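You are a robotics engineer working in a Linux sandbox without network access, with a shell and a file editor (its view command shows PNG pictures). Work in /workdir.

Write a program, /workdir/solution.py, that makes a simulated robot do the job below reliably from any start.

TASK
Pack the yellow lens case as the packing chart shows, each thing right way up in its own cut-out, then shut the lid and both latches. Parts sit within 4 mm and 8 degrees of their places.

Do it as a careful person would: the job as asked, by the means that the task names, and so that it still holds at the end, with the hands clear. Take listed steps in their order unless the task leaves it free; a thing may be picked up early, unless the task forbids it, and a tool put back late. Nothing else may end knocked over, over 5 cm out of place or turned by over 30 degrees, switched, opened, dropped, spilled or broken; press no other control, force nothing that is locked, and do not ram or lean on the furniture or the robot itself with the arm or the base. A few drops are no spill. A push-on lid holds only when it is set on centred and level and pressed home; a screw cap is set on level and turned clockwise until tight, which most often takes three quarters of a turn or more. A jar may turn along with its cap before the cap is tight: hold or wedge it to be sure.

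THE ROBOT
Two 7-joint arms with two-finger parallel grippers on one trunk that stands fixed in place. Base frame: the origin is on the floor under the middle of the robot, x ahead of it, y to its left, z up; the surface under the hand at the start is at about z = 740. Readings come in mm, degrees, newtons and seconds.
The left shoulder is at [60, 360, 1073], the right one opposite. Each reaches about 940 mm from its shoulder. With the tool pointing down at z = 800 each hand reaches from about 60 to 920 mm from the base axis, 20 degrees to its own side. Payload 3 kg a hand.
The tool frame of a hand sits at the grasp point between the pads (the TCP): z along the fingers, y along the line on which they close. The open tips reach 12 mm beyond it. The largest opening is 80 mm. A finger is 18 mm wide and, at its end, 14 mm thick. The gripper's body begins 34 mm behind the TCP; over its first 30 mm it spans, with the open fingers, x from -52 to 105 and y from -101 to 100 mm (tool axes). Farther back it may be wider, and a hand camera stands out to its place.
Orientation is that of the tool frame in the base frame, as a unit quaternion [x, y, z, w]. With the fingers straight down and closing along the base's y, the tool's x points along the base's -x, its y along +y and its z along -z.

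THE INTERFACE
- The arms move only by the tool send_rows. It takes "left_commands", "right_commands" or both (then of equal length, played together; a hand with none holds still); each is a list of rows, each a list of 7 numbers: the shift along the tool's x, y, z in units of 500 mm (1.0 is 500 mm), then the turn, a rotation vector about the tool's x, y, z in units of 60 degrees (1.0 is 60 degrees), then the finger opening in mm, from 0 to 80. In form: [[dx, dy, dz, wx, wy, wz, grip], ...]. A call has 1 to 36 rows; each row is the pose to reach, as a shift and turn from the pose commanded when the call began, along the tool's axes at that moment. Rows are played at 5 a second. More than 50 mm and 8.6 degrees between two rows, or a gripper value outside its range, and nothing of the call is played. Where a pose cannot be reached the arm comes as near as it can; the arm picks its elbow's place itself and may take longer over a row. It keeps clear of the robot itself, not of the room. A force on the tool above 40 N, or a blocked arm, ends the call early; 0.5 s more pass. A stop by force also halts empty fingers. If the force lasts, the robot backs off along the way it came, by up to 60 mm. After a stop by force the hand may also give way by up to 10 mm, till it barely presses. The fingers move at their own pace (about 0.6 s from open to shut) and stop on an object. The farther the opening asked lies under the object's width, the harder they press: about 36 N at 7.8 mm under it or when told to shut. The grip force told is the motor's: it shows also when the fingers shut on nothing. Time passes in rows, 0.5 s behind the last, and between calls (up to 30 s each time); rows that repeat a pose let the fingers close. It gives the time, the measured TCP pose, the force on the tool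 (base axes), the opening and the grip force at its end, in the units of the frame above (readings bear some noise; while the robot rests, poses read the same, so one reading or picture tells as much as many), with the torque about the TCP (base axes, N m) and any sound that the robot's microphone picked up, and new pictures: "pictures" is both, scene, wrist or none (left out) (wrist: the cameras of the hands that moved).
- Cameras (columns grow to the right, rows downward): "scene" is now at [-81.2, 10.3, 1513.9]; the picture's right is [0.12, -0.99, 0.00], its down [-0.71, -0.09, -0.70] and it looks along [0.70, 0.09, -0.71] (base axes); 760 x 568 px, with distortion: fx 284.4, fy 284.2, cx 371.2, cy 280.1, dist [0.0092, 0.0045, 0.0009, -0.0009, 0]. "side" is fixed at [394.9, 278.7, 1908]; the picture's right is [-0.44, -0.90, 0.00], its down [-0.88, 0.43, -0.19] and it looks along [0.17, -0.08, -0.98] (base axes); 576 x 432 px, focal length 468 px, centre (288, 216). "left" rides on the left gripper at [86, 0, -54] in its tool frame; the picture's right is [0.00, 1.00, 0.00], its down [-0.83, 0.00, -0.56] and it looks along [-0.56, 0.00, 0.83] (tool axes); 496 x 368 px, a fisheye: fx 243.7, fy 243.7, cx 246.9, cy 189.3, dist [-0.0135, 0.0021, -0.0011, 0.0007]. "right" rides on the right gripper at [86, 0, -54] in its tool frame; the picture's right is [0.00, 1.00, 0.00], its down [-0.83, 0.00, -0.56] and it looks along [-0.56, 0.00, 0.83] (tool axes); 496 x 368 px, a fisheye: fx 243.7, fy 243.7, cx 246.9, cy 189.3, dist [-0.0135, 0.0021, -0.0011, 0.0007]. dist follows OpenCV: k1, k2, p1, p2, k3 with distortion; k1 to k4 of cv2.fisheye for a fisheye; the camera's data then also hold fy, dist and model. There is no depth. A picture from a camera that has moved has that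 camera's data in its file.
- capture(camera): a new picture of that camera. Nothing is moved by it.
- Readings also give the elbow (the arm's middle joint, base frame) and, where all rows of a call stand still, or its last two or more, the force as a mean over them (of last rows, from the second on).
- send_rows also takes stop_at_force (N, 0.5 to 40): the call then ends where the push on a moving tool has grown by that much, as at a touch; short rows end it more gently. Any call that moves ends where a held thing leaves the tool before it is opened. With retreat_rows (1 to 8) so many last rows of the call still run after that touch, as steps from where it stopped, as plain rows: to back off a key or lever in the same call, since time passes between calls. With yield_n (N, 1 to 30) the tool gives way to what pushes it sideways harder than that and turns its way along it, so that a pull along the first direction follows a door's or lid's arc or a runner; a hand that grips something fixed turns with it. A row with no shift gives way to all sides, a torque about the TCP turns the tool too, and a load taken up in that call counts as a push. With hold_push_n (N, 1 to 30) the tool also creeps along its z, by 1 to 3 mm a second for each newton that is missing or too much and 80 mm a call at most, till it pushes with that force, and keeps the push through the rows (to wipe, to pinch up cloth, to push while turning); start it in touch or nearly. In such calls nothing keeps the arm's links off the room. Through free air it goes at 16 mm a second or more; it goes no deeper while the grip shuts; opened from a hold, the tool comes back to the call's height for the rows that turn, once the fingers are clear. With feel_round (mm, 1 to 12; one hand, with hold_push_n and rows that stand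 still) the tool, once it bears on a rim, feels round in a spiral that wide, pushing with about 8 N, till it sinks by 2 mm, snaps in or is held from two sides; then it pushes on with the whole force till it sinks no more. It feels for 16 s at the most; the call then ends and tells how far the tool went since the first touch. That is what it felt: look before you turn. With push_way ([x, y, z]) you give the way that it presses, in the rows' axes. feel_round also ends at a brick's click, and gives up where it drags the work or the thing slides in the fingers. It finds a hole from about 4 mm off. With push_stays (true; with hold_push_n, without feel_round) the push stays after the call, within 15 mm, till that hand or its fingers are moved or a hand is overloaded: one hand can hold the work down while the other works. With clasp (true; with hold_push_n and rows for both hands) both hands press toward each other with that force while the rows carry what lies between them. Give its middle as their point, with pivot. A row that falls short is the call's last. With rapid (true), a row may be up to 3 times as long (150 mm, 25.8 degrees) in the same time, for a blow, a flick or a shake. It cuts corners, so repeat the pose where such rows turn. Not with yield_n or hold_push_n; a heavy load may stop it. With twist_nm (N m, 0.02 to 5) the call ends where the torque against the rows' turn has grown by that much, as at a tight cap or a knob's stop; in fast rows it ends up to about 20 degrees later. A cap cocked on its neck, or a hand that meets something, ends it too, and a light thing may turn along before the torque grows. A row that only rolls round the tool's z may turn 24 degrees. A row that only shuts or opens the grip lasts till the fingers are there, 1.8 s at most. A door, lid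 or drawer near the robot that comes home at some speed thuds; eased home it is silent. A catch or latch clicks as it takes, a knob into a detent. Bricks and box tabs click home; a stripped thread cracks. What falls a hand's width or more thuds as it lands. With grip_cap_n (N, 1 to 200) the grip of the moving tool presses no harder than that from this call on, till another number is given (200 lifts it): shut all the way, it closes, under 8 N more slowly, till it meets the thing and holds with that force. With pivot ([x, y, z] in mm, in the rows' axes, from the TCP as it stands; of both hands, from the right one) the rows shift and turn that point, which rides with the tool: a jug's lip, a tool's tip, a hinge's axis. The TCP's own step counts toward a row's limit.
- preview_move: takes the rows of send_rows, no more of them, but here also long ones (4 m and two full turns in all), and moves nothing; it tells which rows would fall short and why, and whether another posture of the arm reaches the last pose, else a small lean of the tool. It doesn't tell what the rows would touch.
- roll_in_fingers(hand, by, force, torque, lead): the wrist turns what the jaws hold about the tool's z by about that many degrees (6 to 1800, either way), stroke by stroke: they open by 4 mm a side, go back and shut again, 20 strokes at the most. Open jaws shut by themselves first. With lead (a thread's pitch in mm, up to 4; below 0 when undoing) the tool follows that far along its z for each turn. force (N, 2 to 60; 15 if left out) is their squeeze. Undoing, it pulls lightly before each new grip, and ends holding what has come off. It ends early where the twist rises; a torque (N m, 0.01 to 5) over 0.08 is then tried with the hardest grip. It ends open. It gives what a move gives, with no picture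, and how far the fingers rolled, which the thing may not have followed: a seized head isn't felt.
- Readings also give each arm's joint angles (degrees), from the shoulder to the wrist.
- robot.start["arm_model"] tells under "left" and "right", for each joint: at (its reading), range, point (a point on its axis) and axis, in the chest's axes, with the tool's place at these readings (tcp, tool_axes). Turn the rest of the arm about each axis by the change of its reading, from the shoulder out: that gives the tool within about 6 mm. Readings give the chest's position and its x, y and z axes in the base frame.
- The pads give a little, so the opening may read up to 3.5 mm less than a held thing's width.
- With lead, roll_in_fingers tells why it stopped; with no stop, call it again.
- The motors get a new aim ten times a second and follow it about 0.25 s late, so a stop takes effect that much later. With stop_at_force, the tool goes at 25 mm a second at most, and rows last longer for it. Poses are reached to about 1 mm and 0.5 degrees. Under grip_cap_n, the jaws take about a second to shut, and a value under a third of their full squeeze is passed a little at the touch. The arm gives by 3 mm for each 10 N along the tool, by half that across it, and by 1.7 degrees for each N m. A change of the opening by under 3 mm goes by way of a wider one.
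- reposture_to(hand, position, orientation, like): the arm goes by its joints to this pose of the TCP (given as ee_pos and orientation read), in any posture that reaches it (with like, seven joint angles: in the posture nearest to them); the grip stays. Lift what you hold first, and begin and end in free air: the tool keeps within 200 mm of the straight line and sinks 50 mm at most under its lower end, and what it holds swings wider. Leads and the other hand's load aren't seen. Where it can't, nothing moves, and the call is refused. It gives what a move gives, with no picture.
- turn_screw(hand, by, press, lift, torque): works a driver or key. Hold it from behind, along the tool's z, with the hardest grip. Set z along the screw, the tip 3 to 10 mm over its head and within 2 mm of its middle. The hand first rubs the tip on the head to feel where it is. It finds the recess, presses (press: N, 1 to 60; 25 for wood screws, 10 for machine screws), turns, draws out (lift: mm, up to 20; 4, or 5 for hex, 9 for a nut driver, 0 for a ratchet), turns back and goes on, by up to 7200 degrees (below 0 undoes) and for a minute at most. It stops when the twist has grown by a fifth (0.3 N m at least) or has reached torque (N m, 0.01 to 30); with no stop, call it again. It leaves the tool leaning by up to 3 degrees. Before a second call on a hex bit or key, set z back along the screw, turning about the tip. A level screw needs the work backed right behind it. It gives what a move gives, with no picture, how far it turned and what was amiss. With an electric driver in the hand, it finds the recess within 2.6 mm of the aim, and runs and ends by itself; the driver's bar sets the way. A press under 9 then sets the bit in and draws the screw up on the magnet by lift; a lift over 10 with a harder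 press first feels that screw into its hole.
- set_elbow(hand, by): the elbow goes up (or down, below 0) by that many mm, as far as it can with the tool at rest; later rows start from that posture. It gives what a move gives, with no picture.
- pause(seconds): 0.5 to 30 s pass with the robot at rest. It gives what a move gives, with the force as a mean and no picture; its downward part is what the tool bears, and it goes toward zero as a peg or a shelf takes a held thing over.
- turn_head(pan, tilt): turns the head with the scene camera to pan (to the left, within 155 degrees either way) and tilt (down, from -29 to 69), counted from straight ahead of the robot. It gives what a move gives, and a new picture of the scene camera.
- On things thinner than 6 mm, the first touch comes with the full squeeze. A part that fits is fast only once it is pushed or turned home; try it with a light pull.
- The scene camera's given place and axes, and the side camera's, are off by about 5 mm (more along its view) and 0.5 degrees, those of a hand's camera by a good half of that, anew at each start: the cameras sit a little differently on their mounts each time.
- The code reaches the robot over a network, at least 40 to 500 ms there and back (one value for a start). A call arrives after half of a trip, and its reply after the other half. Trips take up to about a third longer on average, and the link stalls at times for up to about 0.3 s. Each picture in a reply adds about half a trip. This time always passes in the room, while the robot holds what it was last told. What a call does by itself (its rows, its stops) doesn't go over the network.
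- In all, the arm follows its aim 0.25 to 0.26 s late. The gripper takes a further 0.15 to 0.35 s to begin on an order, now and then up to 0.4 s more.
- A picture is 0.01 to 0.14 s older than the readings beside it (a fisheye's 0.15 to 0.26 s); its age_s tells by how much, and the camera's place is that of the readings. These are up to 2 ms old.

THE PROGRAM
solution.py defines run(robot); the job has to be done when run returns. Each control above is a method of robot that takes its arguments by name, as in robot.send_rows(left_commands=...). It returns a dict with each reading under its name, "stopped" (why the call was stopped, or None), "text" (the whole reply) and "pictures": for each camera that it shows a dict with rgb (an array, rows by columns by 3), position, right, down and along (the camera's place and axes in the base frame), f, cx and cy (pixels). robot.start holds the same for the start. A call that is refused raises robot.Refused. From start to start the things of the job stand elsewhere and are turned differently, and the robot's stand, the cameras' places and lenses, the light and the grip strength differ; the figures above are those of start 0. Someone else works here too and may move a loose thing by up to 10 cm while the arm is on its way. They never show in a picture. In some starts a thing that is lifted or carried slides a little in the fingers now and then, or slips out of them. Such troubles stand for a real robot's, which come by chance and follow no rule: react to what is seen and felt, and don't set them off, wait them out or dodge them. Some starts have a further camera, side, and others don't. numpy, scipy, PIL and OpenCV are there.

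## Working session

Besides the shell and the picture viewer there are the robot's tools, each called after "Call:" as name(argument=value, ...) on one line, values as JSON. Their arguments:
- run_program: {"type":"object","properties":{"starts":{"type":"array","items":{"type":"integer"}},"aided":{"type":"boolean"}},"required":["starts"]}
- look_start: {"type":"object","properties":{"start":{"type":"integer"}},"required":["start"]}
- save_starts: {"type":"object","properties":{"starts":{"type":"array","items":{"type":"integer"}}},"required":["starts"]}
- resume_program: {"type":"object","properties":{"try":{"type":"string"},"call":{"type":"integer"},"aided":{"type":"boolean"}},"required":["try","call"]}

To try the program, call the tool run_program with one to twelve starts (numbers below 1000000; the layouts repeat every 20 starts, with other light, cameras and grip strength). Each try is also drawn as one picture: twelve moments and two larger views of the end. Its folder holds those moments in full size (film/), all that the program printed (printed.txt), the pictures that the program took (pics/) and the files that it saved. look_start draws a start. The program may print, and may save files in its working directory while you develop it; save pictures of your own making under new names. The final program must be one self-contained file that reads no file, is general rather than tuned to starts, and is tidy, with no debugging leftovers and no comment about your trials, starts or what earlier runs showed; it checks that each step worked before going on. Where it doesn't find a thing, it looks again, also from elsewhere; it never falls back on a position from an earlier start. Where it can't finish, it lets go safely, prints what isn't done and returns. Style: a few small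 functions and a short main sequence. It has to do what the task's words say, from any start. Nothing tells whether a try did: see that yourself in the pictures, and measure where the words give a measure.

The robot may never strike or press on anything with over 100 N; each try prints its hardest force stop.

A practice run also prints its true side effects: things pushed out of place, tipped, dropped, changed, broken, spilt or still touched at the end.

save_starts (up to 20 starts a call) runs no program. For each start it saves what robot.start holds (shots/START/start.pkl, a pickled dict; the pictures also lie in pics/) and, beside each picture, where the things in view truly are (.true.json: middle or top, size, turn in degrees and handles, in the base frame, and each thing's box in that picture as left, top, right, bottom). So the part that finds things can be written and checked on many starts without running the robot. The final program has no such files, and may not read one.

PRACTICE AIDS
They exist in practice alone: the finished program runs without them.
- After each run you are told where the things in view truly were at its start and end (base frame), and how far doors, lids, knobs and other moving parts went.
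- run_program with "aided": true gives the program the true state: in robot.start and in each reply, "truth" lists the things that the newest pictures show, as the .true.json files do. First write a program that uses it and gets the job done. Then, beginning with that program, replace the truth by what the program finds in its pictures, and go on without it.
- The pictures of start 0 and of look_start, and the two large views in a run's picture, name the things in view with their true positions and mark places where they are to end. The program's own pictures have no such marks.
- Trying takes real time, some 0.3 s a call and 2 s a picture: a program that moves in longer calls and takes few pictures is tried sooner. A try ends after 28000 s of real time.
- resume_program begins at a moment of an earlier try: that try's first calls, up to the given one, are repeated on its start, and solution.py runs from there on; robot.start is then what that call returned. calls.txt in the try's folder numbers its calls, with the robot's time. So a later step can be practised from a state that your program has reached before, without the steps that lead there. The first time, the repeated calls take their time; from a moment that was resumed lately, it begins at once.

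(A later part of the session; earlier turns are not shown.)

```bash
cd /workdir; cat src/7_plan.py src/4_arm.py
```

```text
# ---------------------------------------------------------------------------------- planning

HOVER = 112


@dataclass
class Way:
    """The tool's poses from a thing's place up into free air, and the fingers' opening there."""
    cost: float
    keys: list
    opening: float


@dataclass
class Plan:
    cost: float
    arm: Arm
    load: Load
    pick: Way
    place: Way
    places: list


def grasps(thing):
    """Ways to hold a thing, as (cost, width, the tool's pose in the thing's frame), plainest first.
    After a setback the order is stirred, so that the same grasp is not tried again and again."""
    shape, upright, found = thing.shape, thing.is_upright(), {}
    body, stir = Solids(shape.solids(UPRIGHT)), np.random.default_rng(thing.setbacks)
    sides = [UPRIGHT] + [frame(turn=Z * 90)] * (not shape.round) + [FLAT] * (not upright)
    for side in sides:
        along, across, height = np.abs(side[:3, :3].T) @ shape.size
        tilts = (0, 10, -10, 20, -20, 30, -30, 45, 60) if upright else (0, 30, 45, -45, 60, -60, 75, 90, 120, 135, 150, 180)
        hold = height - 3 if side is FLAT else thing.hold
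        middle = max(14, min(hold, height / 2 + 8))
        levels = (hold, middle) if upright else (middle, hold - 3, height - middle, 12)
        if shape.round and side is FLAT:
            tilts, levels = (0,), (height / 2, middle)
        reach = 0 if shape.round else max(along / 2 - 10, 0 if upright else 17 - along / 2)
        for tilt, level, shift, back in itertools.product(
                tilts if across < 77 else (), levels, reach * np.array([0, -0.5, 0.5, -1, 1]), (0,) if upright else (0, 6)):
            grasp = side @ tool((shift, 0, level - height / 2), 0, tilt) @ frame(-back * Z)
            if body.gaps(apply(grasp, PALM[:, :3])[None], PALM[:, 3]).min() > 0:
                cost = (abs(tilt) / 5 + abs(level - levels[0]) / 2 + abs(shift) / 2) / (1 if upright else 4) + back / 2
                cost += (side is not UPRIGHT) * across / 6 + stir.uniform(0, min(12, 5 * thing.setbacks))
                found[id(side), tilt, level, shift, back] = cost, across, grasp
    return sorted(found.values(), key=lambda option: option[0])


def best_way(scene, arm, load, poses, costs, openings, solids, limit, body=None):
    """The best of these poses for the tool to take or leave the load at, with a free way up from it.
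    The open fingers have to pass round the body, if one is given."""
    best, points = None, load.points()
    easy, joints, _ = arm.posture(poses)
    costs = costs + np.abs(joints[:, 6] + 20) / 50 + np.abs(joints[:, 4]) / 30 + np.maximum(22 - joints[:, 5], 0) / 4
    poses, costs = poses[easy & (costs < limit)], costs[easy & (costs < limit)]
    for extra, opening in enumerate(openings if len(poses) else ()):
        balls = arm.balls(poses, opening)
        gaps = solids.gaps(*balls).min(0)
        free = (gaps > 0.5) & (body is None or body.gaps(*balls).min(0) > -0.5)
        totals = costs + 3 * extra + 8 / (1 + np.maximum(gaps, 0) / 2)
        for cost, k, slide in sorted((totals[k] + abs(slide) / 8, k, slide) for k in np.flatnonzero(free) for slide in (0, 45, -45))[:30]:
            if cost >= limit:
                break
            keys = [poses[k], shifted(poses[k], 3 * Z + slide * np.cross(poses[k, :3, 1], Z))][:2 if slide else 1]
            keys.append(shifted(keys[-1], Z * (scene.case[2, 3] + HOVER - apply(keys[-1], points)[:, 2].min())))
            path = arm.line(keys, 12)
            load_gaps = np.maximum(solids.gaps(apply(path, points)), -5)
            if (arm.posture(path)[0].all() and solids.gaps(*arm.balls(path, opening)).min() > 0.5
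                    and (load_gaps > np.minimum(load_gaps[:, :1] - 0.5, 2)).all()):
                best, limit = Way(cost, keys, opening), cost
    return best


def way_down(scene, arm, load, places, solids, limit=60):
    """Where to let go of the load: at one of the places or, with none, in its cut-out as deep as the fingers allow."""
    poses = (np.array(places or [scene.seat(load.thing)])[:, None] @ load.thing.shape.spins @ inverse(load.held)).reshape(-1, 4, 4)
    poses = poses[poses[:, 2, 2] < 0.1]
    drops = np.repeat((0,) if places else (0, 4, 9, 13), len(poses))
    poses = np.resize(poses, (len(drops), 4, 4))
    poses[:, 2, 3] += drops
    return best_way(scene, arm, load, poses, drops / 2, [min(80, load.width + 6)], solids, limit) if len(poses) else None


def reach_across(scene, arm, pose):
    """A cost for reaching to the other arm's side of the table."""
    across = max(0, -arm.sign * (pose - scene.table)[1, 3])
    return across / 15 if across < 250 else np.inf


def approaches(thing, grasp, width):
    """The tool's poses for a grasp, and their costs. Where room is short, the hand may come in askew
    or turned, so that the fingers bring the thing into line."""
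    poses = thing.pose @ thing.shape.spins @ grasp
    askews = (0, 8, -8, 40, -40)[:5 if not thing.shape.round and 0.45 < abs(poses[0, 2, 1]) < 0.85 else 3]
    poses, costs = np.vstack([poses @ frame(turn=X * askew) for askew in askews]), np.repeat(np.abs(askews)**0.5 * 2.5, len(poses))
    kept = (np.abs(poses[:, 2, 1]) < 0.6) & (poses[:, 2, 2] < -0.3)
    poses, costs = poses[kept], (costs + 6 * (1 + poses[:, 2, 2]) + 30 * np.abs(poses[:, 2, 1]))[kept]
    if not thing.is_upright() and width < 62:
        turned = np.vstack([frame(turn=Z * yaw) @ poses for yaw in (0, 20, -20)])
        turned[:, :, 3] = np.tile(poses[:, :, 3], (3, 1))
        poses, costs = turned, np.r_[costs, costs + 12, costs + 12]
    return poses, costs


def plan_move(scene, thing, places, arms, limit=60, like=None):
    """The best arm and grasp to take the thing to one of the places or, with none, to its cut-out.
    If it can, it keeps to a pose like the given one."""
    best, solids, body = None, scene.obstacles(thing), Solids(thing.shape.solids(thing.pose))
    for cost, width, grasp in grasps(thing):
        if cost >= limit:
            break
        poses, costs = approaches(thing, grasp, width)
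        costs += 0 if like is None else 3 * (np.abs(poses - like)[:, :3, :3].max((1, 2)) > 0.12)
        load = Load(thing, inverse(grasp), width)
        for arm in arms if len(poses) else ():
            base = cost + reach_across(scene, arm, thing.pose)
            pick = best_way(scene, arm, load, poses, costs, [min(80, width + 22), min(80, width + 10)], solids, limit - base, body)
            place = pick and way_down(scene, arm, load, places, solids, limit - base - pick.cost)
            if place:
                limit = base + pick.cost + place.cost
                best = Plan(limit, arm, load, pick, place, places)
    return best


def free_spots(scene, thing, near):
    """Spots on the table with room round them, best first."""
    spots = apply(scene.table, grid((-140, -400, 0), (60, 400), 40))
    room = Solids(scene.solids(thing)).gaps((spots + 55 * Z)[:, None] + np.array([0 * Z, -30 * Z])).min(0)
    return spots[np.argsort(np.linalg.norm(spots - (near + scene.case)[:3, 3] / 2, axis=1) / 4 - np.minimum(room, 130))]


def free_places(scene, arms, thing, face, onward, near):
    """A few free places on the table, with that face's turn, from which the thing can go straight to one of the
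    onward places or, with none, to its cut-out."""
    yaws = range(0, 360 if face is not UPRIGHT else 1 if thing.shape.round else 180, 45)
    places, stood = [], thing.pose
    for spot in free_spots(scene, thing, near)[:12]:
        for pose in scattered(thing.shape.resting(face), [spot], yaws):
            thing.pose = pose
            places += [pose] if plan_move(scene, thing, onward, arms, 25 if face is UPRIGHT else 40) else []
        if len(places) >= 6:
            break
    thing.pose = stood
    return places


def restand_planners(scene, arms, thing):
    """Planners for bringing a thing to a free place: upright, or else as few quarter turns from it as can be."""
    onward = []
    for face in (UPRIGHT, ON_EDGE, FLAT, UPSIDE_DOWN)[:1 if thing.is_upright() else 2 if thing.shape.round else 4]:
        places = free_places(scene, arms, thing, face, onward, thing.pose)
        onward = onward + places
        if places:
            yield partial(plan_move, scene, thing, places)


def plan_drag(scene, thing, arms, limit=60):
    """An arm and the tool's poses for a stroke that draws a hemmed-in thing by its top into the open.
    A round thing that lies slides along its axis, but rolls across it for a short way only."""
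    solids, points = scene.obstacles(thing), apply(thing.pose, thing.shape.surface)
    top, axis = points[points[:, 2] > points[:, 2].max() - 2], unit((thing.pose[:3, 2] + 1e-3) * (1, 1, 0))
    strokes = np.vstack([spokes(16, 0) * length for length in (30, 60, 100, 150, 220)]) @ np.array([axis, np.cross(Z, axis), Z])
    rolls = (strokes - dot(strokes, axis) * axis) * (thing.shape.round and abs(thing.pose[2, 2]) < 0.7)
    ends, lengths = thing.pose[:3, 3] + strokes - rolls / 2, np.linalg.norm(strokes, axis=1)
    room = Solids(scene.solids(thing)).gaps(ends[:, None] + np.array([0 * Z, 30 * Z, 60 * Z])).min(0)
    x, y, _ = apply(inverse(scene.table), ends).T
    merits = np.minimum(room, 120) - lengths / 8 - (-140 - x).clip(0) - (np.abs(y) - 400).clip(0)
    merits += np.random.default_rng(thing.setbacks).uniform(0, 3 * thing.setbacks, len(merits))
    for k in [k for k in np.argsort(-merits) if np.linalg.norm(rolls[k]) < 31 and x[k] > -180][:30]:
        gaps = solids.gaps(points + np.linspace(0, 1, 15)[:, None, None] * (ends[k] - thing.pose[:3, 3])).clip(-5)
        tilts = [tilt for tilt in (0, -20, 20, -40, 40) if abs(tilt) < limit and (gaps > np.minimum(gaps[:, :1] - 1, 3)).all()]
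        spots = top.mean(0) - rolls[k] / 4, 0.25 * top.mean(0) + 0.75 * top[(top @ strokes[k]).argmax()]
        for spot, tilt, arm, yaw in itertools.product(spots, tilts, arms[::1 if y[k] > 0 else -1], range(0, 360, 15)):
            start = tool(spot, yaw, tilt) @ frame(-12 * Z)
            keys = [scene.at_height(start, HOVER + 40), start, shifted(start, strokes[k])]
            keys.append(scene.at_height(keys[-1], HOVER + 40))
            if (reach_across(scene, arm, keys[2]) < 20 and arm.posture(np.array(keys))[0].all()
                    and solids.gaps(*arm.balls(arm.line(keys, 15), 0)).min() > 1):
                return arm, keys
    return None


def route(scene, arm, goal, solids):
    """Key poses of a free way to the goal: straight, over the top, round the front or away from the wall."""
    def via(pose, height, front, side):
        raised, (x, y, _) = scene.at_height(pose, max(height, scene.height(pose))), (pose - scene.case)[:3, 3]
        return raised, shifted(raised, (min(0, front - x), np.clip(y, -side, side) - y, 0))

    def fault(keys):
        path = arm.line(keys, 25)
        gaps = solids.gaps(*arm.balls(path, arm.reading("grip_width")))
        if arm.load:
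            gaps = np.minimum(gaps, solids.gaps(apply(path, arm.load.points())))
        ends, least = gaps[:, [0, -1]].min(1) - 2, gaps.min(1)
        easy, joints, _ = arm.posture(path)
        return ((np.minimum(ends, 23) - least).clip(0).max() + 10 * (np.minimum(ends, 2) - least).clip(0).max()
                + (~easy).sum() / 2 + 5 * (joints[:, 3] < 32).sum())

    ways = [[arm.aim, *via(arm.aim, *bounds), *via(goal, *bounds)[::-1], goal]
            for bounds in itertools.product((0, 230, 340), (1e3, 0, -110), (1e3, 330))]
    ways = [[key for key, last in zip(keys, [None] + keys) if last is None or not np.allclose(key, last)] for keys in ways]
    keys = min(ways, key=lambda keys: 30 * fault(keys) + len(arm.line(keys, 25, 90)) + 3 * len(keys)) if fault(ways[0]) else ways[0]
    if fault(keys) > 20:
        raise Trouble(f"no free way for the {arm.side} arm")
    return keys[1:] or [goal]


# -------------------------------------------------------------------------------------- arms

class Trouble(Exception):
    """A step did not go as planned."""


def tool(at, yaw=0.0, tilt=0.0):
    """Fingers down, closing along y, camera toward -x; then leaned away from the camera and turned."""
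    return frame(at, Z * yaw) @ frame(turn=Y * (180 + tilt))


def yaw_of(pose):
    return np.degrees(np.arctan2(-pose[0, 1], pose[1, 1]))


PALM = np.vstack([rows_of(box_points(low, high, step), 3) for low, high, step in (
    ((-15, -101, -50), (15, 101, -34), 16), ((-22, -101, -100), (22, 101, -70), 26),
    ((-53, -17, -85), (-29, 17, -44), 21), ((-40, -88, -155), (40, 88, -120), 45))]
    + [[(92, 0, -66, 24), (60, 0, -80, 12), (0, 0, -120, 48), (0, 0, -207, 60), (0, 0, -250, 50)]])
FINGER = np.array([(x, y, z) for x in (-9, -3, 3, 9) for y, z in (
    (0, 12), (7, 12), (14, 12), (14, 2), (14, -8), (20, -18), (26, -28), (0, 2), (0, -8), (6, -25))], float)
CAMERA = np.array([86, 0, -54])
UPPER_ARM, FOREARM = 326.6, 392.8
JOINTS_LOW, JOINTS_HIGH = (-100, -70, -1, 49, -95, 10, -195), (100, 88, 1, 167, 95, 160, 105)


def corner_angle(a, b, opposite):
    return np.arccos(np.clip((a**2 + b**2 - opposite**2) / (2 * a * b), -1, 1))


def hand_balls(opening):
    finger = FINGER + Y * opening / 2
    return np.vstack([rows_of(finger, 0), rows_of(finger * (1, -1, 1), 0), PALM])


@dataclass
class Load:
    """A thing in the fingers, its pose in the tool's frame and its width between the pads."""
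    thing: object
    held: np.ndarray
    width: float

    def points(self):
        return apply(self.held, self.thing.shape.surface)

    def solids(self, hand):
        return self.thing.shape.solids(hand @ self.held, 2)


class Arm:
    """One arm: where it can go, and the calls that take it there."""

    def __init__(self, robot, side):
        self.robot, self.side, self.sign = robot, side, 1 if side == "left" else -1
        self.reply = robot.start
        self.shoulder = (np.array(robot.start["chest position"])
                         + robot.start["arm_model"][side]["point"][0] @ np.array(robot.start["chest axes"]))
        self.aim, self.opening = self.pose(), min(80.0, self.reading("grip_width"))
        self.mount, self.load, self.retreat = np.zeros(6), None, []
        self.rest, self.fence = None, self.shoulder[None, :2] * (1, -1)

    def reading(self, name):
        return self.reply[f"{self.side}_{name}"]

    def pose(self):
        return frame(self.reading("ee_pos"), Rotation.from_quat(self.reading("orientation")).as_rotvec(degrees=True))

    def posture(self, poses):
        """With the elbow straight up: which poses are in easy reach and clear of the fence (the other arm
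        at rest), the joint angles, and balls round the forearm and the elbow."""
        ahead = poses[:, :3, 2]
        flange = poses[:, :3, 3] - 207 * ahead
        forearm = unit(unit(flange - self.shoulder) - 0.6 * Z)
        for _ in range(8):
            out = unit(forearm - dot(forearm, ahead) * ahead)
            wrist = flange - 88 * out
            span, level = np.linalg.norm(wrist - self.shoulder, axis=1, keepdims=True), unit(wrist - self.shoulder)
            dip = corner_angle(span, FOREARM, UPPER_ARM) + np.radians(12.1)
            forearm = level * np.cos(dip) - unit(Z - level[:, 2:] * level) * np.sin(dip)
        inward, across = self.sign * np.cross(ahead, out), self.sign * unit(np.cross(level, Z))
        lean = np.arccos(level[:, 2:]) - corner_angle(span, UPPER_ARM, FOREARM)
        joints = np.degrees(np.hstack([
            -self.sign * np.arctan2(level[:, 1:2], level[:, :1]), lean, 0 * span,
            np.pi - corner_angle(UPPER_ARM, FOREARM, span),
            -self.sign * np.arctan2(dot(np.cross(across, inward), forearm), dot(across, inward)),
            np.arccos(dot(forearm, ahead)),
            np.arctan2(dot(poses[:, :3, 0], inward), -dot(poses[:, :3, 0], out))])) + (0, -14.6, 0, 26.7, 0, 0, 0)
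        joints[:, 6] = (joints[:, 6] + 225) % 360 - 225
        clear = np.linalg.norm(flange[:, None, :2] - self.fence, axis=-1).min(1) > 200
        balls = [wrist + inward * aside - forearm * back for aside, back in ((0, 0), (85, 0), (75, 80), (45, 170), (0, 270))]
        balls.append(self.shoulder + UPPER_ARM * (unit(level * (1, 1, 0)) * np.sin(lean) + Z * np.cos(lean)))
        return clear & ((joints > JOINTS_LOW) & (joints < JOINTS_HIGH)).all(1), joints, np.stack(balls, 1)

    def balls(self, poses, opening):
        """Middles and radii of balls that cover the hand and the forearm at each pose."""
        hand = hand_balls(opening)
        return (np.concatenate([apply(poses, hand[:, :3]), self.posture(poses)[2]], 1),
                np.r_[hand[:, 3], 62, 58, 52, 62, 72, 105])

    def solids(self, pose):
        """The arm at this pose, for the other one to keep clear of."""
        middles, radii = self.balls(pose[None], 80)
        return [block(pose, (-25, -103, -100), (25, 103, -30)), block(pose, (-45, -92, -160), (45, 92, -100)),
                *[(frame(middle), (radius,) * 3, True) for middle, radius in zip(middles[0], radii) if radius > 20]]

    def line(self, keys, step=35.0, turn=8.0):
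        """Poses along straight lines through the keys, turning the way that the last joint allows."""
        poses, twists = [keys[0]], self.posture(np.array(keys))[1][:, 6]
        for a, b, twist in zip(keys, keys[1:], self.sign * np.diff(twists)):
            yaw = twist + (yaw_of(b) - yaw_of(a) - twist + 180) % 360 - 180
            lean = turn_of(inverse(a) @ frame(turn=-Z * yaw) @ b)
            count = int(max(distance(a, b) / step, (abs(yaw) + np.linalg.norm(lean)) / turn) + 0.999) or 1
            for part in np.arange(1, count + 1) / count:
                poses.append(frame(turn=Z * yaw * part) @ a @ frame(turn=lean * part))
                poses[-1][:3, 3] = a[:3, 3] + part * (b[:3, 3] - a[:3, 3])
        return np.array(poses)

    def send(self, poses, **options):
        """Plays the poses as rows. Gives the reason if the robot stopped early."""
        for first in range(0, len(poses), 36):
            steps = inverse(self.aim) @ np.array(poses[first:first + 36])
            rows = [[*map(float, s[:3, 3] / 500), *map(float, turn_of(s) / 60), float(self.opening)] for s in steps]
            self.reply = self.robot.send_rows(**{f"{self.side}_commands": rows}, **options)
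            self.aim = self.pose() if "hold_push_n" in options else self.aim @ steps[-1]
            if self.reply["stopped"] or distance(self.aim, self.pose()) > 15:
                self.aim = self.pose()
                return self.reply["stopped"] or "it fell short"
        return None

    def move(self, *keys, step=35.0, turn=8.0, **options):
        stop = self.send([*self.line([self.aim, *keys], step, turn)[1:], keys[-1]], **options)
        if stop:
            raise Trouble(f"the {self.side} arm stopped: {stop}")

    def swing(self, keys):
        """Goes by the joints, which keeps the elbow up, in hops short enough to stay near the straight lines."""
        for key in keys:
            path = self.line([self.aim, key], 10, 3)
            steps = np.linalg.norm(np.diff(path[:, :3], axis=0), axis=1)
            gone = np.cumsum(np.hypot(steps[:, 3] / 160, steps[:, 2] / 0.4))
            for pose in [*path[1:][np.searchsorted(gone, np.linspace(0, gone[-1], int(gone[-1]) + 2)[1:-1])], key]:
                self.hop(pose)

    def hop(self, pose):
        try:
            self.reply = self.robot.reposture_to(
                hand=self.side, position=pose[:3, 3].tolist(), orientation=Rotation.from_matrix(pose[:3, :3]).as_quat().tolist(),
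                like=self.posture(pose[None])[1][0].tolist())
        except self.robot.Refused:
            return self.move(pose)
        self.aim = self.pose() if self.reply["stopped"] else pose
        if self.reply["stopped"]:
            raise Trouble(f"the {self.side} arm stopped: {self.reply['stopped']}")

    def feel(self, *keys, force=5.0, step=4.0):
        """Moves slowly and tells whether a touch ended the move."""
        return bool(self.send(self.line([self.aim, *keys], step, 2)[1:], stop_at_force=force))

    def settle(self, goal, within=0.8):
        """Steers the aim till the measured pose is the goal."""
        for _ in range(3):
            miss = np.r_[(goal - self.pose())[:3, 3], turn_of(goal @ inverse(self.pose()))]
            if np.linalg.norm(miss * (1, 1, 0.3, 0.7, 0.7, 0.7)) < within:
                return
            self.send([nudged(self.aim, 0.75 * np.clip(miss, -4, 4), np.eye(3))])

    def grip(self, opening, **options):
        self.opening = opening
        self.send([self.aim] * (5 if opening == 0 else 3), **options)
        return self.reading("grip_width")

    def holds(self):
        return self.load is not None and self.reading("grip_width") > self.load.width - 8

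    def look(self):
        pose, gap = self.pose(), self.reading("grip_width") / 2
        blinds = [block(pose, (-25, -103, -100), (19, 103, -33))]
        for side in (pose, pose @ frame(turn=Z * 180)):
            blinds += [block(side, (-11, gap - 0.5, -12), (11, gap + 16, 13.5)), block(side, (-12, gap + 2, -40), (12, gap + 29, -8))]
        return View(self.robot.capture(camera=self.side)["pictures"][self.side], self.mount, blinds)
```

```bash
cd /workdir; cat src/5_scene.py src/1_geometry.py
```

```text
# ------------------------------------------------------------------------------------- scene

TABLE_HEIGHT, TABLE_LOW, TABLE_HIGH = 740, (-215, -600, -100), (490, 600, 0)
LEANING = [frame(turn=turn) for turn in ((0, 45, 0), (0, 135, 0), (45, 0, 0), (135, 0, 0))]


@dataclass(eq=False)
class Thing:
    """A row of the chart and what is known of that thing."""
    name: str
    shape: Shape
    colour: int
    floor: tuple
    turn: float
    hold: float
    pose: np.ndarray = None
    lost_at: np.ndarray = None
    packed: bool = False
    put_off: bool = False
    setbacks: int = 0

    def is_upright(self):
        return self.pose[2, 2] > 0.9

    def lose(self, near=None):
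        """Forgets the thing's pose, and notes where to look for it first."""
        self.lost_at = self.pose if near is None else near
        self.pose, self.packed = None, False


class Scene:
    """Where the table, the case, the chart's board and the things were last seen."""

    def __init__(self):
        self.table = self.case = self.board = None
        self.lid, self.latched, self.holder = LID_OPEN, set(), []
        self.things = [Thing(*row) for row in CHART]

    def seat(self, thing):
        return self.case @ frame(thing.floor + Z * thing.shape.size[2] / 2, Z * thing.turn)

    def loose(self):
        return [thing for thing in self.things if not thing.packed]

    def missing(self):
        return [thing for thing in self.loose() if thing.pose is None and not thing.put_off]

    def found(self):
        return [thing for thing in self.loose() if thing.pose is not None]

    def lid_solids(self):
        lid = self.case @ lid_frame(self.lid)
        return [block(lid, (-95, -140, RIM), (95, 140, LID_TOP)), block(lid, (-116, -30, 74), (-95, 30, 86))]

    def latch_solids(self):
        return [block(self.case @ latch_frame(side, 0 if side in self.latched else LATCH_OPEN), (-6, -18, -8), (8, 18, 62))
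                for side in LATCH_PIVOTS]

    def thing_solids(self, but=None, margin=3):
        poses = [(t, self.seat(t) if t.packed else t.pose) for t in self.things if t is not but]
        return [solid for thing, pose in poses if pose is not None for solid in thing.shape.solids(pose, margin)]

    def solids(self, but=None, margin=4, foam=FOAM):
        """All that stands on the table, with a margin round the things, so that none is taken for its twin."""
        board = [] if self.board is None else [block(self.board, (-150, -212, -150), (162, 212, 1))]
        return [block(self.case, (-95, -140, 0), (95, 140, foam)), block(self.case, (95, -112, 52), (107, 112, 72)),
                *self.lid_solids(), *self.latch_solids(), *board, *self.thing_solids(but, margin)]

    def obstacles(self, but=None, foam=FOAM):
        """The same with the case's rim, the table and the walls beside and behind it."""
        rim = [block(self.case, low, high) for low, high in (
            ((-95, -140, 0), (-89, 140, RIM)), ((89, -140, 0), (95, 140, RIM)),
            ((-95, -140, 0), (95, -134, RIM)), ((-95, 134, 0), (95, 140, RIM)))]
        room = [block(self.table, (-400, -900, -100), TABLE_HIGH), block(self.table, (-600, 605, 0), (900, 900, 900)),
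                block(self.table, (505, -900, 0), (900, 900, 900))]
        return Solids(self.solids(but, 0, foam) + rim + room + self.holder)

    def room_for(self, thing, on_case=False):
        """A test of whether the thing's middle can be at some spots: off the case or on it, even down in a cut-out."""
        solids, into = self.obstacles(thing, FOAM / 2), inverse(self.case)
        return lambda spots: (((np.abs(apply(into, spots)[:, :2]) < (102, 147)).all(1) == on_case)
                              & (solids.gaps(spots[:, None]).min(0) > thing.shape.size[1] / 2 - 10)
                              & (apply(inverse(self.table), spots)[:, 0] > TABLE_LOW[0] - 5))

    def backdrop(self, points, eye):
        """The colours that show behind points over the case anyway: the foam's, and beside it any plain one."""
        rays, eye = (points - eye) @ self.case[:3, :3], apply(inverse(self.case), eye)
        behind = eye + rays * (FOAM - eye[2]) / rays[..., 2:]
        return np.where((np.abs(behind[..., :2]) < (88, 133)).all(-1), DARK, DARK | PALE)

    def looks(self, thing):
        """The thing's shape as it shows against what it lies on."""
        return self.height(thing.pose) > 50 and thing.shape.on_dark or thing.shape

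    def height(self, pose):
        return pose[2, 3] - self.case[2, 3]

    def at_height(self, pose, height):
        return shifted(pose, Z * (height - self.height(pose)))

    def find_case(self, views):
        """Searches for the case, open or shut, near its last place if it has one. Tells whether it was found."""
        first = self.case is None
        spots = grid((300, -400, TABLE_HEIGHT), (900, 400), 20) if first else self.case[:3, 3] + grid((-120, -120, 0), (120, 120), 15)
        poses = scattered(UPRIGHT, spots, range(-40, 41, 10))
        found = [(*search(shape, poses, views, step=16, tries=3), lid) for shape, lid in ((CASE, LID_OPEN), (SHUT_CASE, 0))[:1 if first else 2]]
        pose, quality, lid = max(found, key=lambda option: option[1])
        note("findcase", quality, lid, np.round([f[1] for f in found], 2).tolist())
        if quality < (0.35 if first else 0.2):
            return False
        self.case, self.lid = pose, lid
        return True

    def follow_case(self, views):
        """Refits the case, which slides easily. Gives the quality of the fit."""
        shape, solids = (CASE, self.thing_solids() + self.lid_solids()) if self.lid else (SHUT_CASE, ())
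        pose, quality = follow(shape, self.case, views, solids, (5, 5, 1e-3, 1e-3, 1e-3, 2), reaches=(5, 2, 1))
        note("case", quality, (pose - self.case)[:3, 3], turn_of(pose))
        if quality > 0.5 and (distance(pose, self.case) > 1.5 or abs(yaw_of(pose) - yaw_of(self.case)) > 0.7):
            self.case = pose
        return quality

    def read_latches(self, views):
        """A latch that is up shows dark against the lid's front."""
        poses = np.array([self.case @ latch_frame(side, 0) @ frame((-2, 0, 34)) for side in LATCH_PIVOTS])
        note("latches", *likeness(LATCH, poses, views))
        self.latched = {side for side, score in zip(LATCH_PIVOTS, likeness(LATCH, poses, views)[0]) if score > 0.35}

    def find_board(self, views):
        poses = scattered(BOARD_REST, apply(self.table, grid((150, -450, 0), (450, 450), 15)), range(-20, 21, 10))
        pose, quality = search(BOARD, poses, views, self.solids(), step=12)
        self.board = pose if quality > 0.3 else None

    def seating(self, thing, views):
        """How well the thing shows to be in its cut-out, or 0 if it is not."""
        seat = self.seat(thing)
        pose, quality = follow(thing.shape, seat, views, self.solids(thing), (2, 2, 6, 2, 2, 3), reaches=(6, 3, 1))
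        note("seated", thing.name, quality, (pose - seat)[:3, 3], turn_of(inverse(seat) @ pose))
        return quality * (quality > 0.45 and (np.abs(pose - seat)[:3, 3] < (4.5, 4.5, 9)).all() and angle_between(pose, seat) < 7)

    def candidates(self, thing, views, spots, faces, step):
        """The thing with its middle at those spots where its colour shows, with each face's turn and each yaw."""
        solids, poses = self.solids(thing), []
        for colour, within in ((thing.colour, 18), (PALE, 36))[:2 if thing.colour == DARK else 1]:
            spots = spots[sum(view.votes(colour, within, spots, solids) for view in views) > 0]
        for face in faces:
            poses += [scattered(face, spots, range(0, 360 if abs(face[2, 2]) < 0.9 else 1 if thing.shape.round else 180, step))]
        return np.random.default_rng(0).permutation(np.vstack(poses))[:40000]

    def find_resting(self, thing, views, face, near=None):
        """Searches the table, or just near a pose, for a thing with that face's turn. Gives its pose and the quality."""
        spots = apply(self.table, grid((*TABLE_LOW[:2], thing.shape.resting(face)[2, 3]), TABLE_HIGH, 8))
        if near is not None:
            spots = spots[np.linalg.norm(spots[:, :2] - near[:2, 3], axis=1) < 40]
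        flips = [UPRIGHT] if abs(face[2, 2]) > 0.9 or thing.shape.lettering is not None else [UPRIGHT, UPSIDE_DOWN]
        room = self.room_for(thing)
        return search(thing.shape, self.candidates(thing, views, spots[room(spots)], [face], 15), views, self.solids(thing), flips=flips, room=room)

    def find_standing(self, views):
        """Searches for the missing things as they stand upright, twice as they hide one another."""
        for thing in 2 * sorted(self.missing(), key=lambda t: (t.colour == DARK, -t.shape.size[1])):
            if thing.pose is None:
                pose, quality = self.find_resting(thing, views, UPRIGHT)
                note("find", thing.name, quality, None if pose is None else (pose - self.case)[:3, 3])
                thing.pose = pose if quality > 0.45 else None

    def find_leaning(self, thing, views, faces, on_case, near=None):
        """Searches on the case or round it, or just near a pose, for a thing at any slant. Gives its pose and the quality."""
        shape, room = on_case and thing.shape.on_dark or thing.shape, self.room_for(thing, on_case)
        around, reach = (self.case, np.array([150, 190])) if near is None else (near, np.array([24, 24]))
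        spots = np.vstack([grid((*(around[:2, 3] - reach), self.case[2, 3] + up), around[:2, 3] + reach, 12)
                           for up in (range(54, 125, 14) if on_case else range(18, 75, 14))])
        poses = self.candidates(thing, views, spots[room(spots)], faces, 30)
        found = [search(shape, poses, views, self.solids(thing), ANY_WAY, tries=8, flips=[UPRIGHT, UPSIDE_DOWN], room=room,
                        backdrop=self.backdrop if on_case else None)]
        if near is not None and room(near[None, :3, 3])[0]:
            found.append(follow(shape, near, views, self.solids(thing), ANY_WAY))
        return max(found, key=lambda pair: pair[1])

    def find_anyhow(self, thing, views, least, near=None):
        """Searches for a thing that may lie any way up on the table, or on the case, or lean on something."""
        faces = FACES[:3 if thing.shape.round else 4]
        found = [self.find_resting(thing, views, face, near) for face in faces]
        for on_case in (True, False):
            if max(quality for _, quality in found) < 0.72:
                pose, quality = self.find_leaning(thing, views, faces + LEANING[:2 * len(faces) - 4], on_case, near)
                found.append((pose, quality - (0 if on_case else 0.05)))
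        pose, quality = max(found, key=lambda pair: pair[1])
        note("anyhow", thing.name, quality, None if pose is None else (pose - self.case)[:3, 3], None if pose is None else pose[:3, 2], np.round([f[1] for f in found], 2).tolist())
        thing.pose = read_top(thing.shape, pose, views, self.solids(thing)) if quality > least else None

    def follow_things(self, views):
        """Refits the loose things that show well, and forgets the places that they have left.
        A thing that has been looked for before is not given up so readily."""
        for thing in self.found():
            shape, solids = self.looks(thing), self.solids(thing)
            (score,), (seen,) = likeness(shape, thing.pose[None], views, solids)
            if seen > 0.12:
                pose, quality = follow(shape, thing.pose, views, solids)
                note("follow", thing.name, score, seen, quality, (pose - thing.pose)[:3, 3])
                if quality > 0.55:
                    thing.pose = pose
                elif score < 0.55 / (1 + thing.setbacks):
                    thing.lose()
                    thing.setbacks += 1


"""Packs the yellow lens case as its chart shows, then shuts the lid and both latches.

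Lengths are in mm, angles in degrees, poses are 4 x 4 matrices in the base frame. The case's own
frame has its origin on the table under the middle of the body, x toward the hinge and z up.
"""
import itertools
from dataclasses import dataclass, field
from functools import partial

import cv2
import numpy as np
from scipy.ndimage import map_coordinates
from scipy.spatial import cKDTree
from scipy.spatial.transform import Rotation

# ---------------------------------------------------------------------------------- geometry

X, Y, Z = np.eye(3)


def frame(at=(0, 0, 0), turn=(0, 0, 0)):
    pose = np.eye(4)
    pose[:3, :3] = cv2.Rodrigues(np.radians(np.array(turn, float)))[0]
    pose[:3, 3] = at
    return pose


def inverse(pose):
    return np.linalg.inv(pose)


def apply(pose, points):
    return points @ np.swapaxes(pose[..., :3, :3], -1, -2) + (pose[:3, 3] if pose.ndim == 2 else pose[:, None, :3, 3])


def unit(v):
    return v / (np.linalg.norm(v, axis=-1, keepdims=True) + 1e-9)


def turn_of(pose):
    return Rotation.from_matrix(pose[:3, :3]).as_rotvec(degrees=True)


def shifted(pose, by):
    return frame(by) @ pose


def distance(a, b):
    return np.linalg.norm(a[:3, 3] - b[:3, 3])


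def angle_between(a, b):
    return np.linalg.norm(turn_of(inverse(a) @ b))


def dot(a, b):
    return (a * b).sum(-1, keepdims=True)


def nudged(pose, change, axes):
    """The pose, shifted and turned about its own origin along the given axes."""
    moved = frame(turn=axes @ change[3:6]) @ pose
    moved[:3, 3] = pose[:3, 3] + axes @ change[:3]
    return moved


def box_points(low, high, step):
    """Points all over the surface of a box."""
    ticks = [np.linspace(a, b, int(np.ceil((b - a) / step)) + 1) for a, b in zip(low, high)]
    grid = np.stack(np.meshgrid(*ticks), -1).reshape(-1, 3)
    return grid[((grid == low) | (grid == high)).any(1)]


class Solids:
    """Boxes and cylinders, each given as (pose, half sizes, is it round about its z)."""

    def __init__(self, solids):
        self.into = inverse(np.array([s[0] for s in solids]))
        self.half = np.array([s[1] for s in solids], float)
        self.round = [s[2] for s in solids]

    def gaps(self, points, radii=0.0):
        """The gap between each solid (rows) and the nearest ball of each set of balls (columns)."""
        gaps = []
        for into, half, is_round in zip(self.into, self.half, self.round):
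            x, y, z = np.abs(into[:3, :3] @ points.reshape(-1, 3).T + into[:3, 3:])
            out = np.array([np.hypot(x, y) - half[0], z - half[2]] if is_round else [x - half[0], y - half[1], z - half[2]])
            gap = np.sqrt((np.maximum(out, 0)**2).sum(0)) + np.minimum(out.max(0), 0)
            gaps.append((gap.reshape(points.shape[:-1]) - radii).min(-1))
        return np.array(gaps)

    def hide(self, points, eye):
        """Which points lie behind a solid as seen from the eye."""
        rays = (points - eye).T
        ways, hidden = rays / np.sqrt((rays**2).sum(0)), np.zeros(len(points), bool)
        for into, half in zip(self.into, self.half):
            start = apply(into, eye)
            cone = start @ start - half @ half
            near = np.flatnonzero(-start @ into[:3, :3] @ ways > (np.sqrt(cone) if cone > 0 else -np.inf))
            if len(near):
                ray = into[:3, :3] @ rays[:, near] + 1e-9
                a, b = (-half - start)[:, None] / ray, (half - start)[:, None] / ray
                enter, leave = np.minimum(a, b).max(0), np.maximum(a, b).min(0)
                hidden[near] |= (enter < leave) & (enter > 0) & (enter < 0.99)
        return hidden


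def block(pose, low, high):
    return pose @ frame(np.add(low, high) / 2), np.subtract(high, low) / 2, False
```

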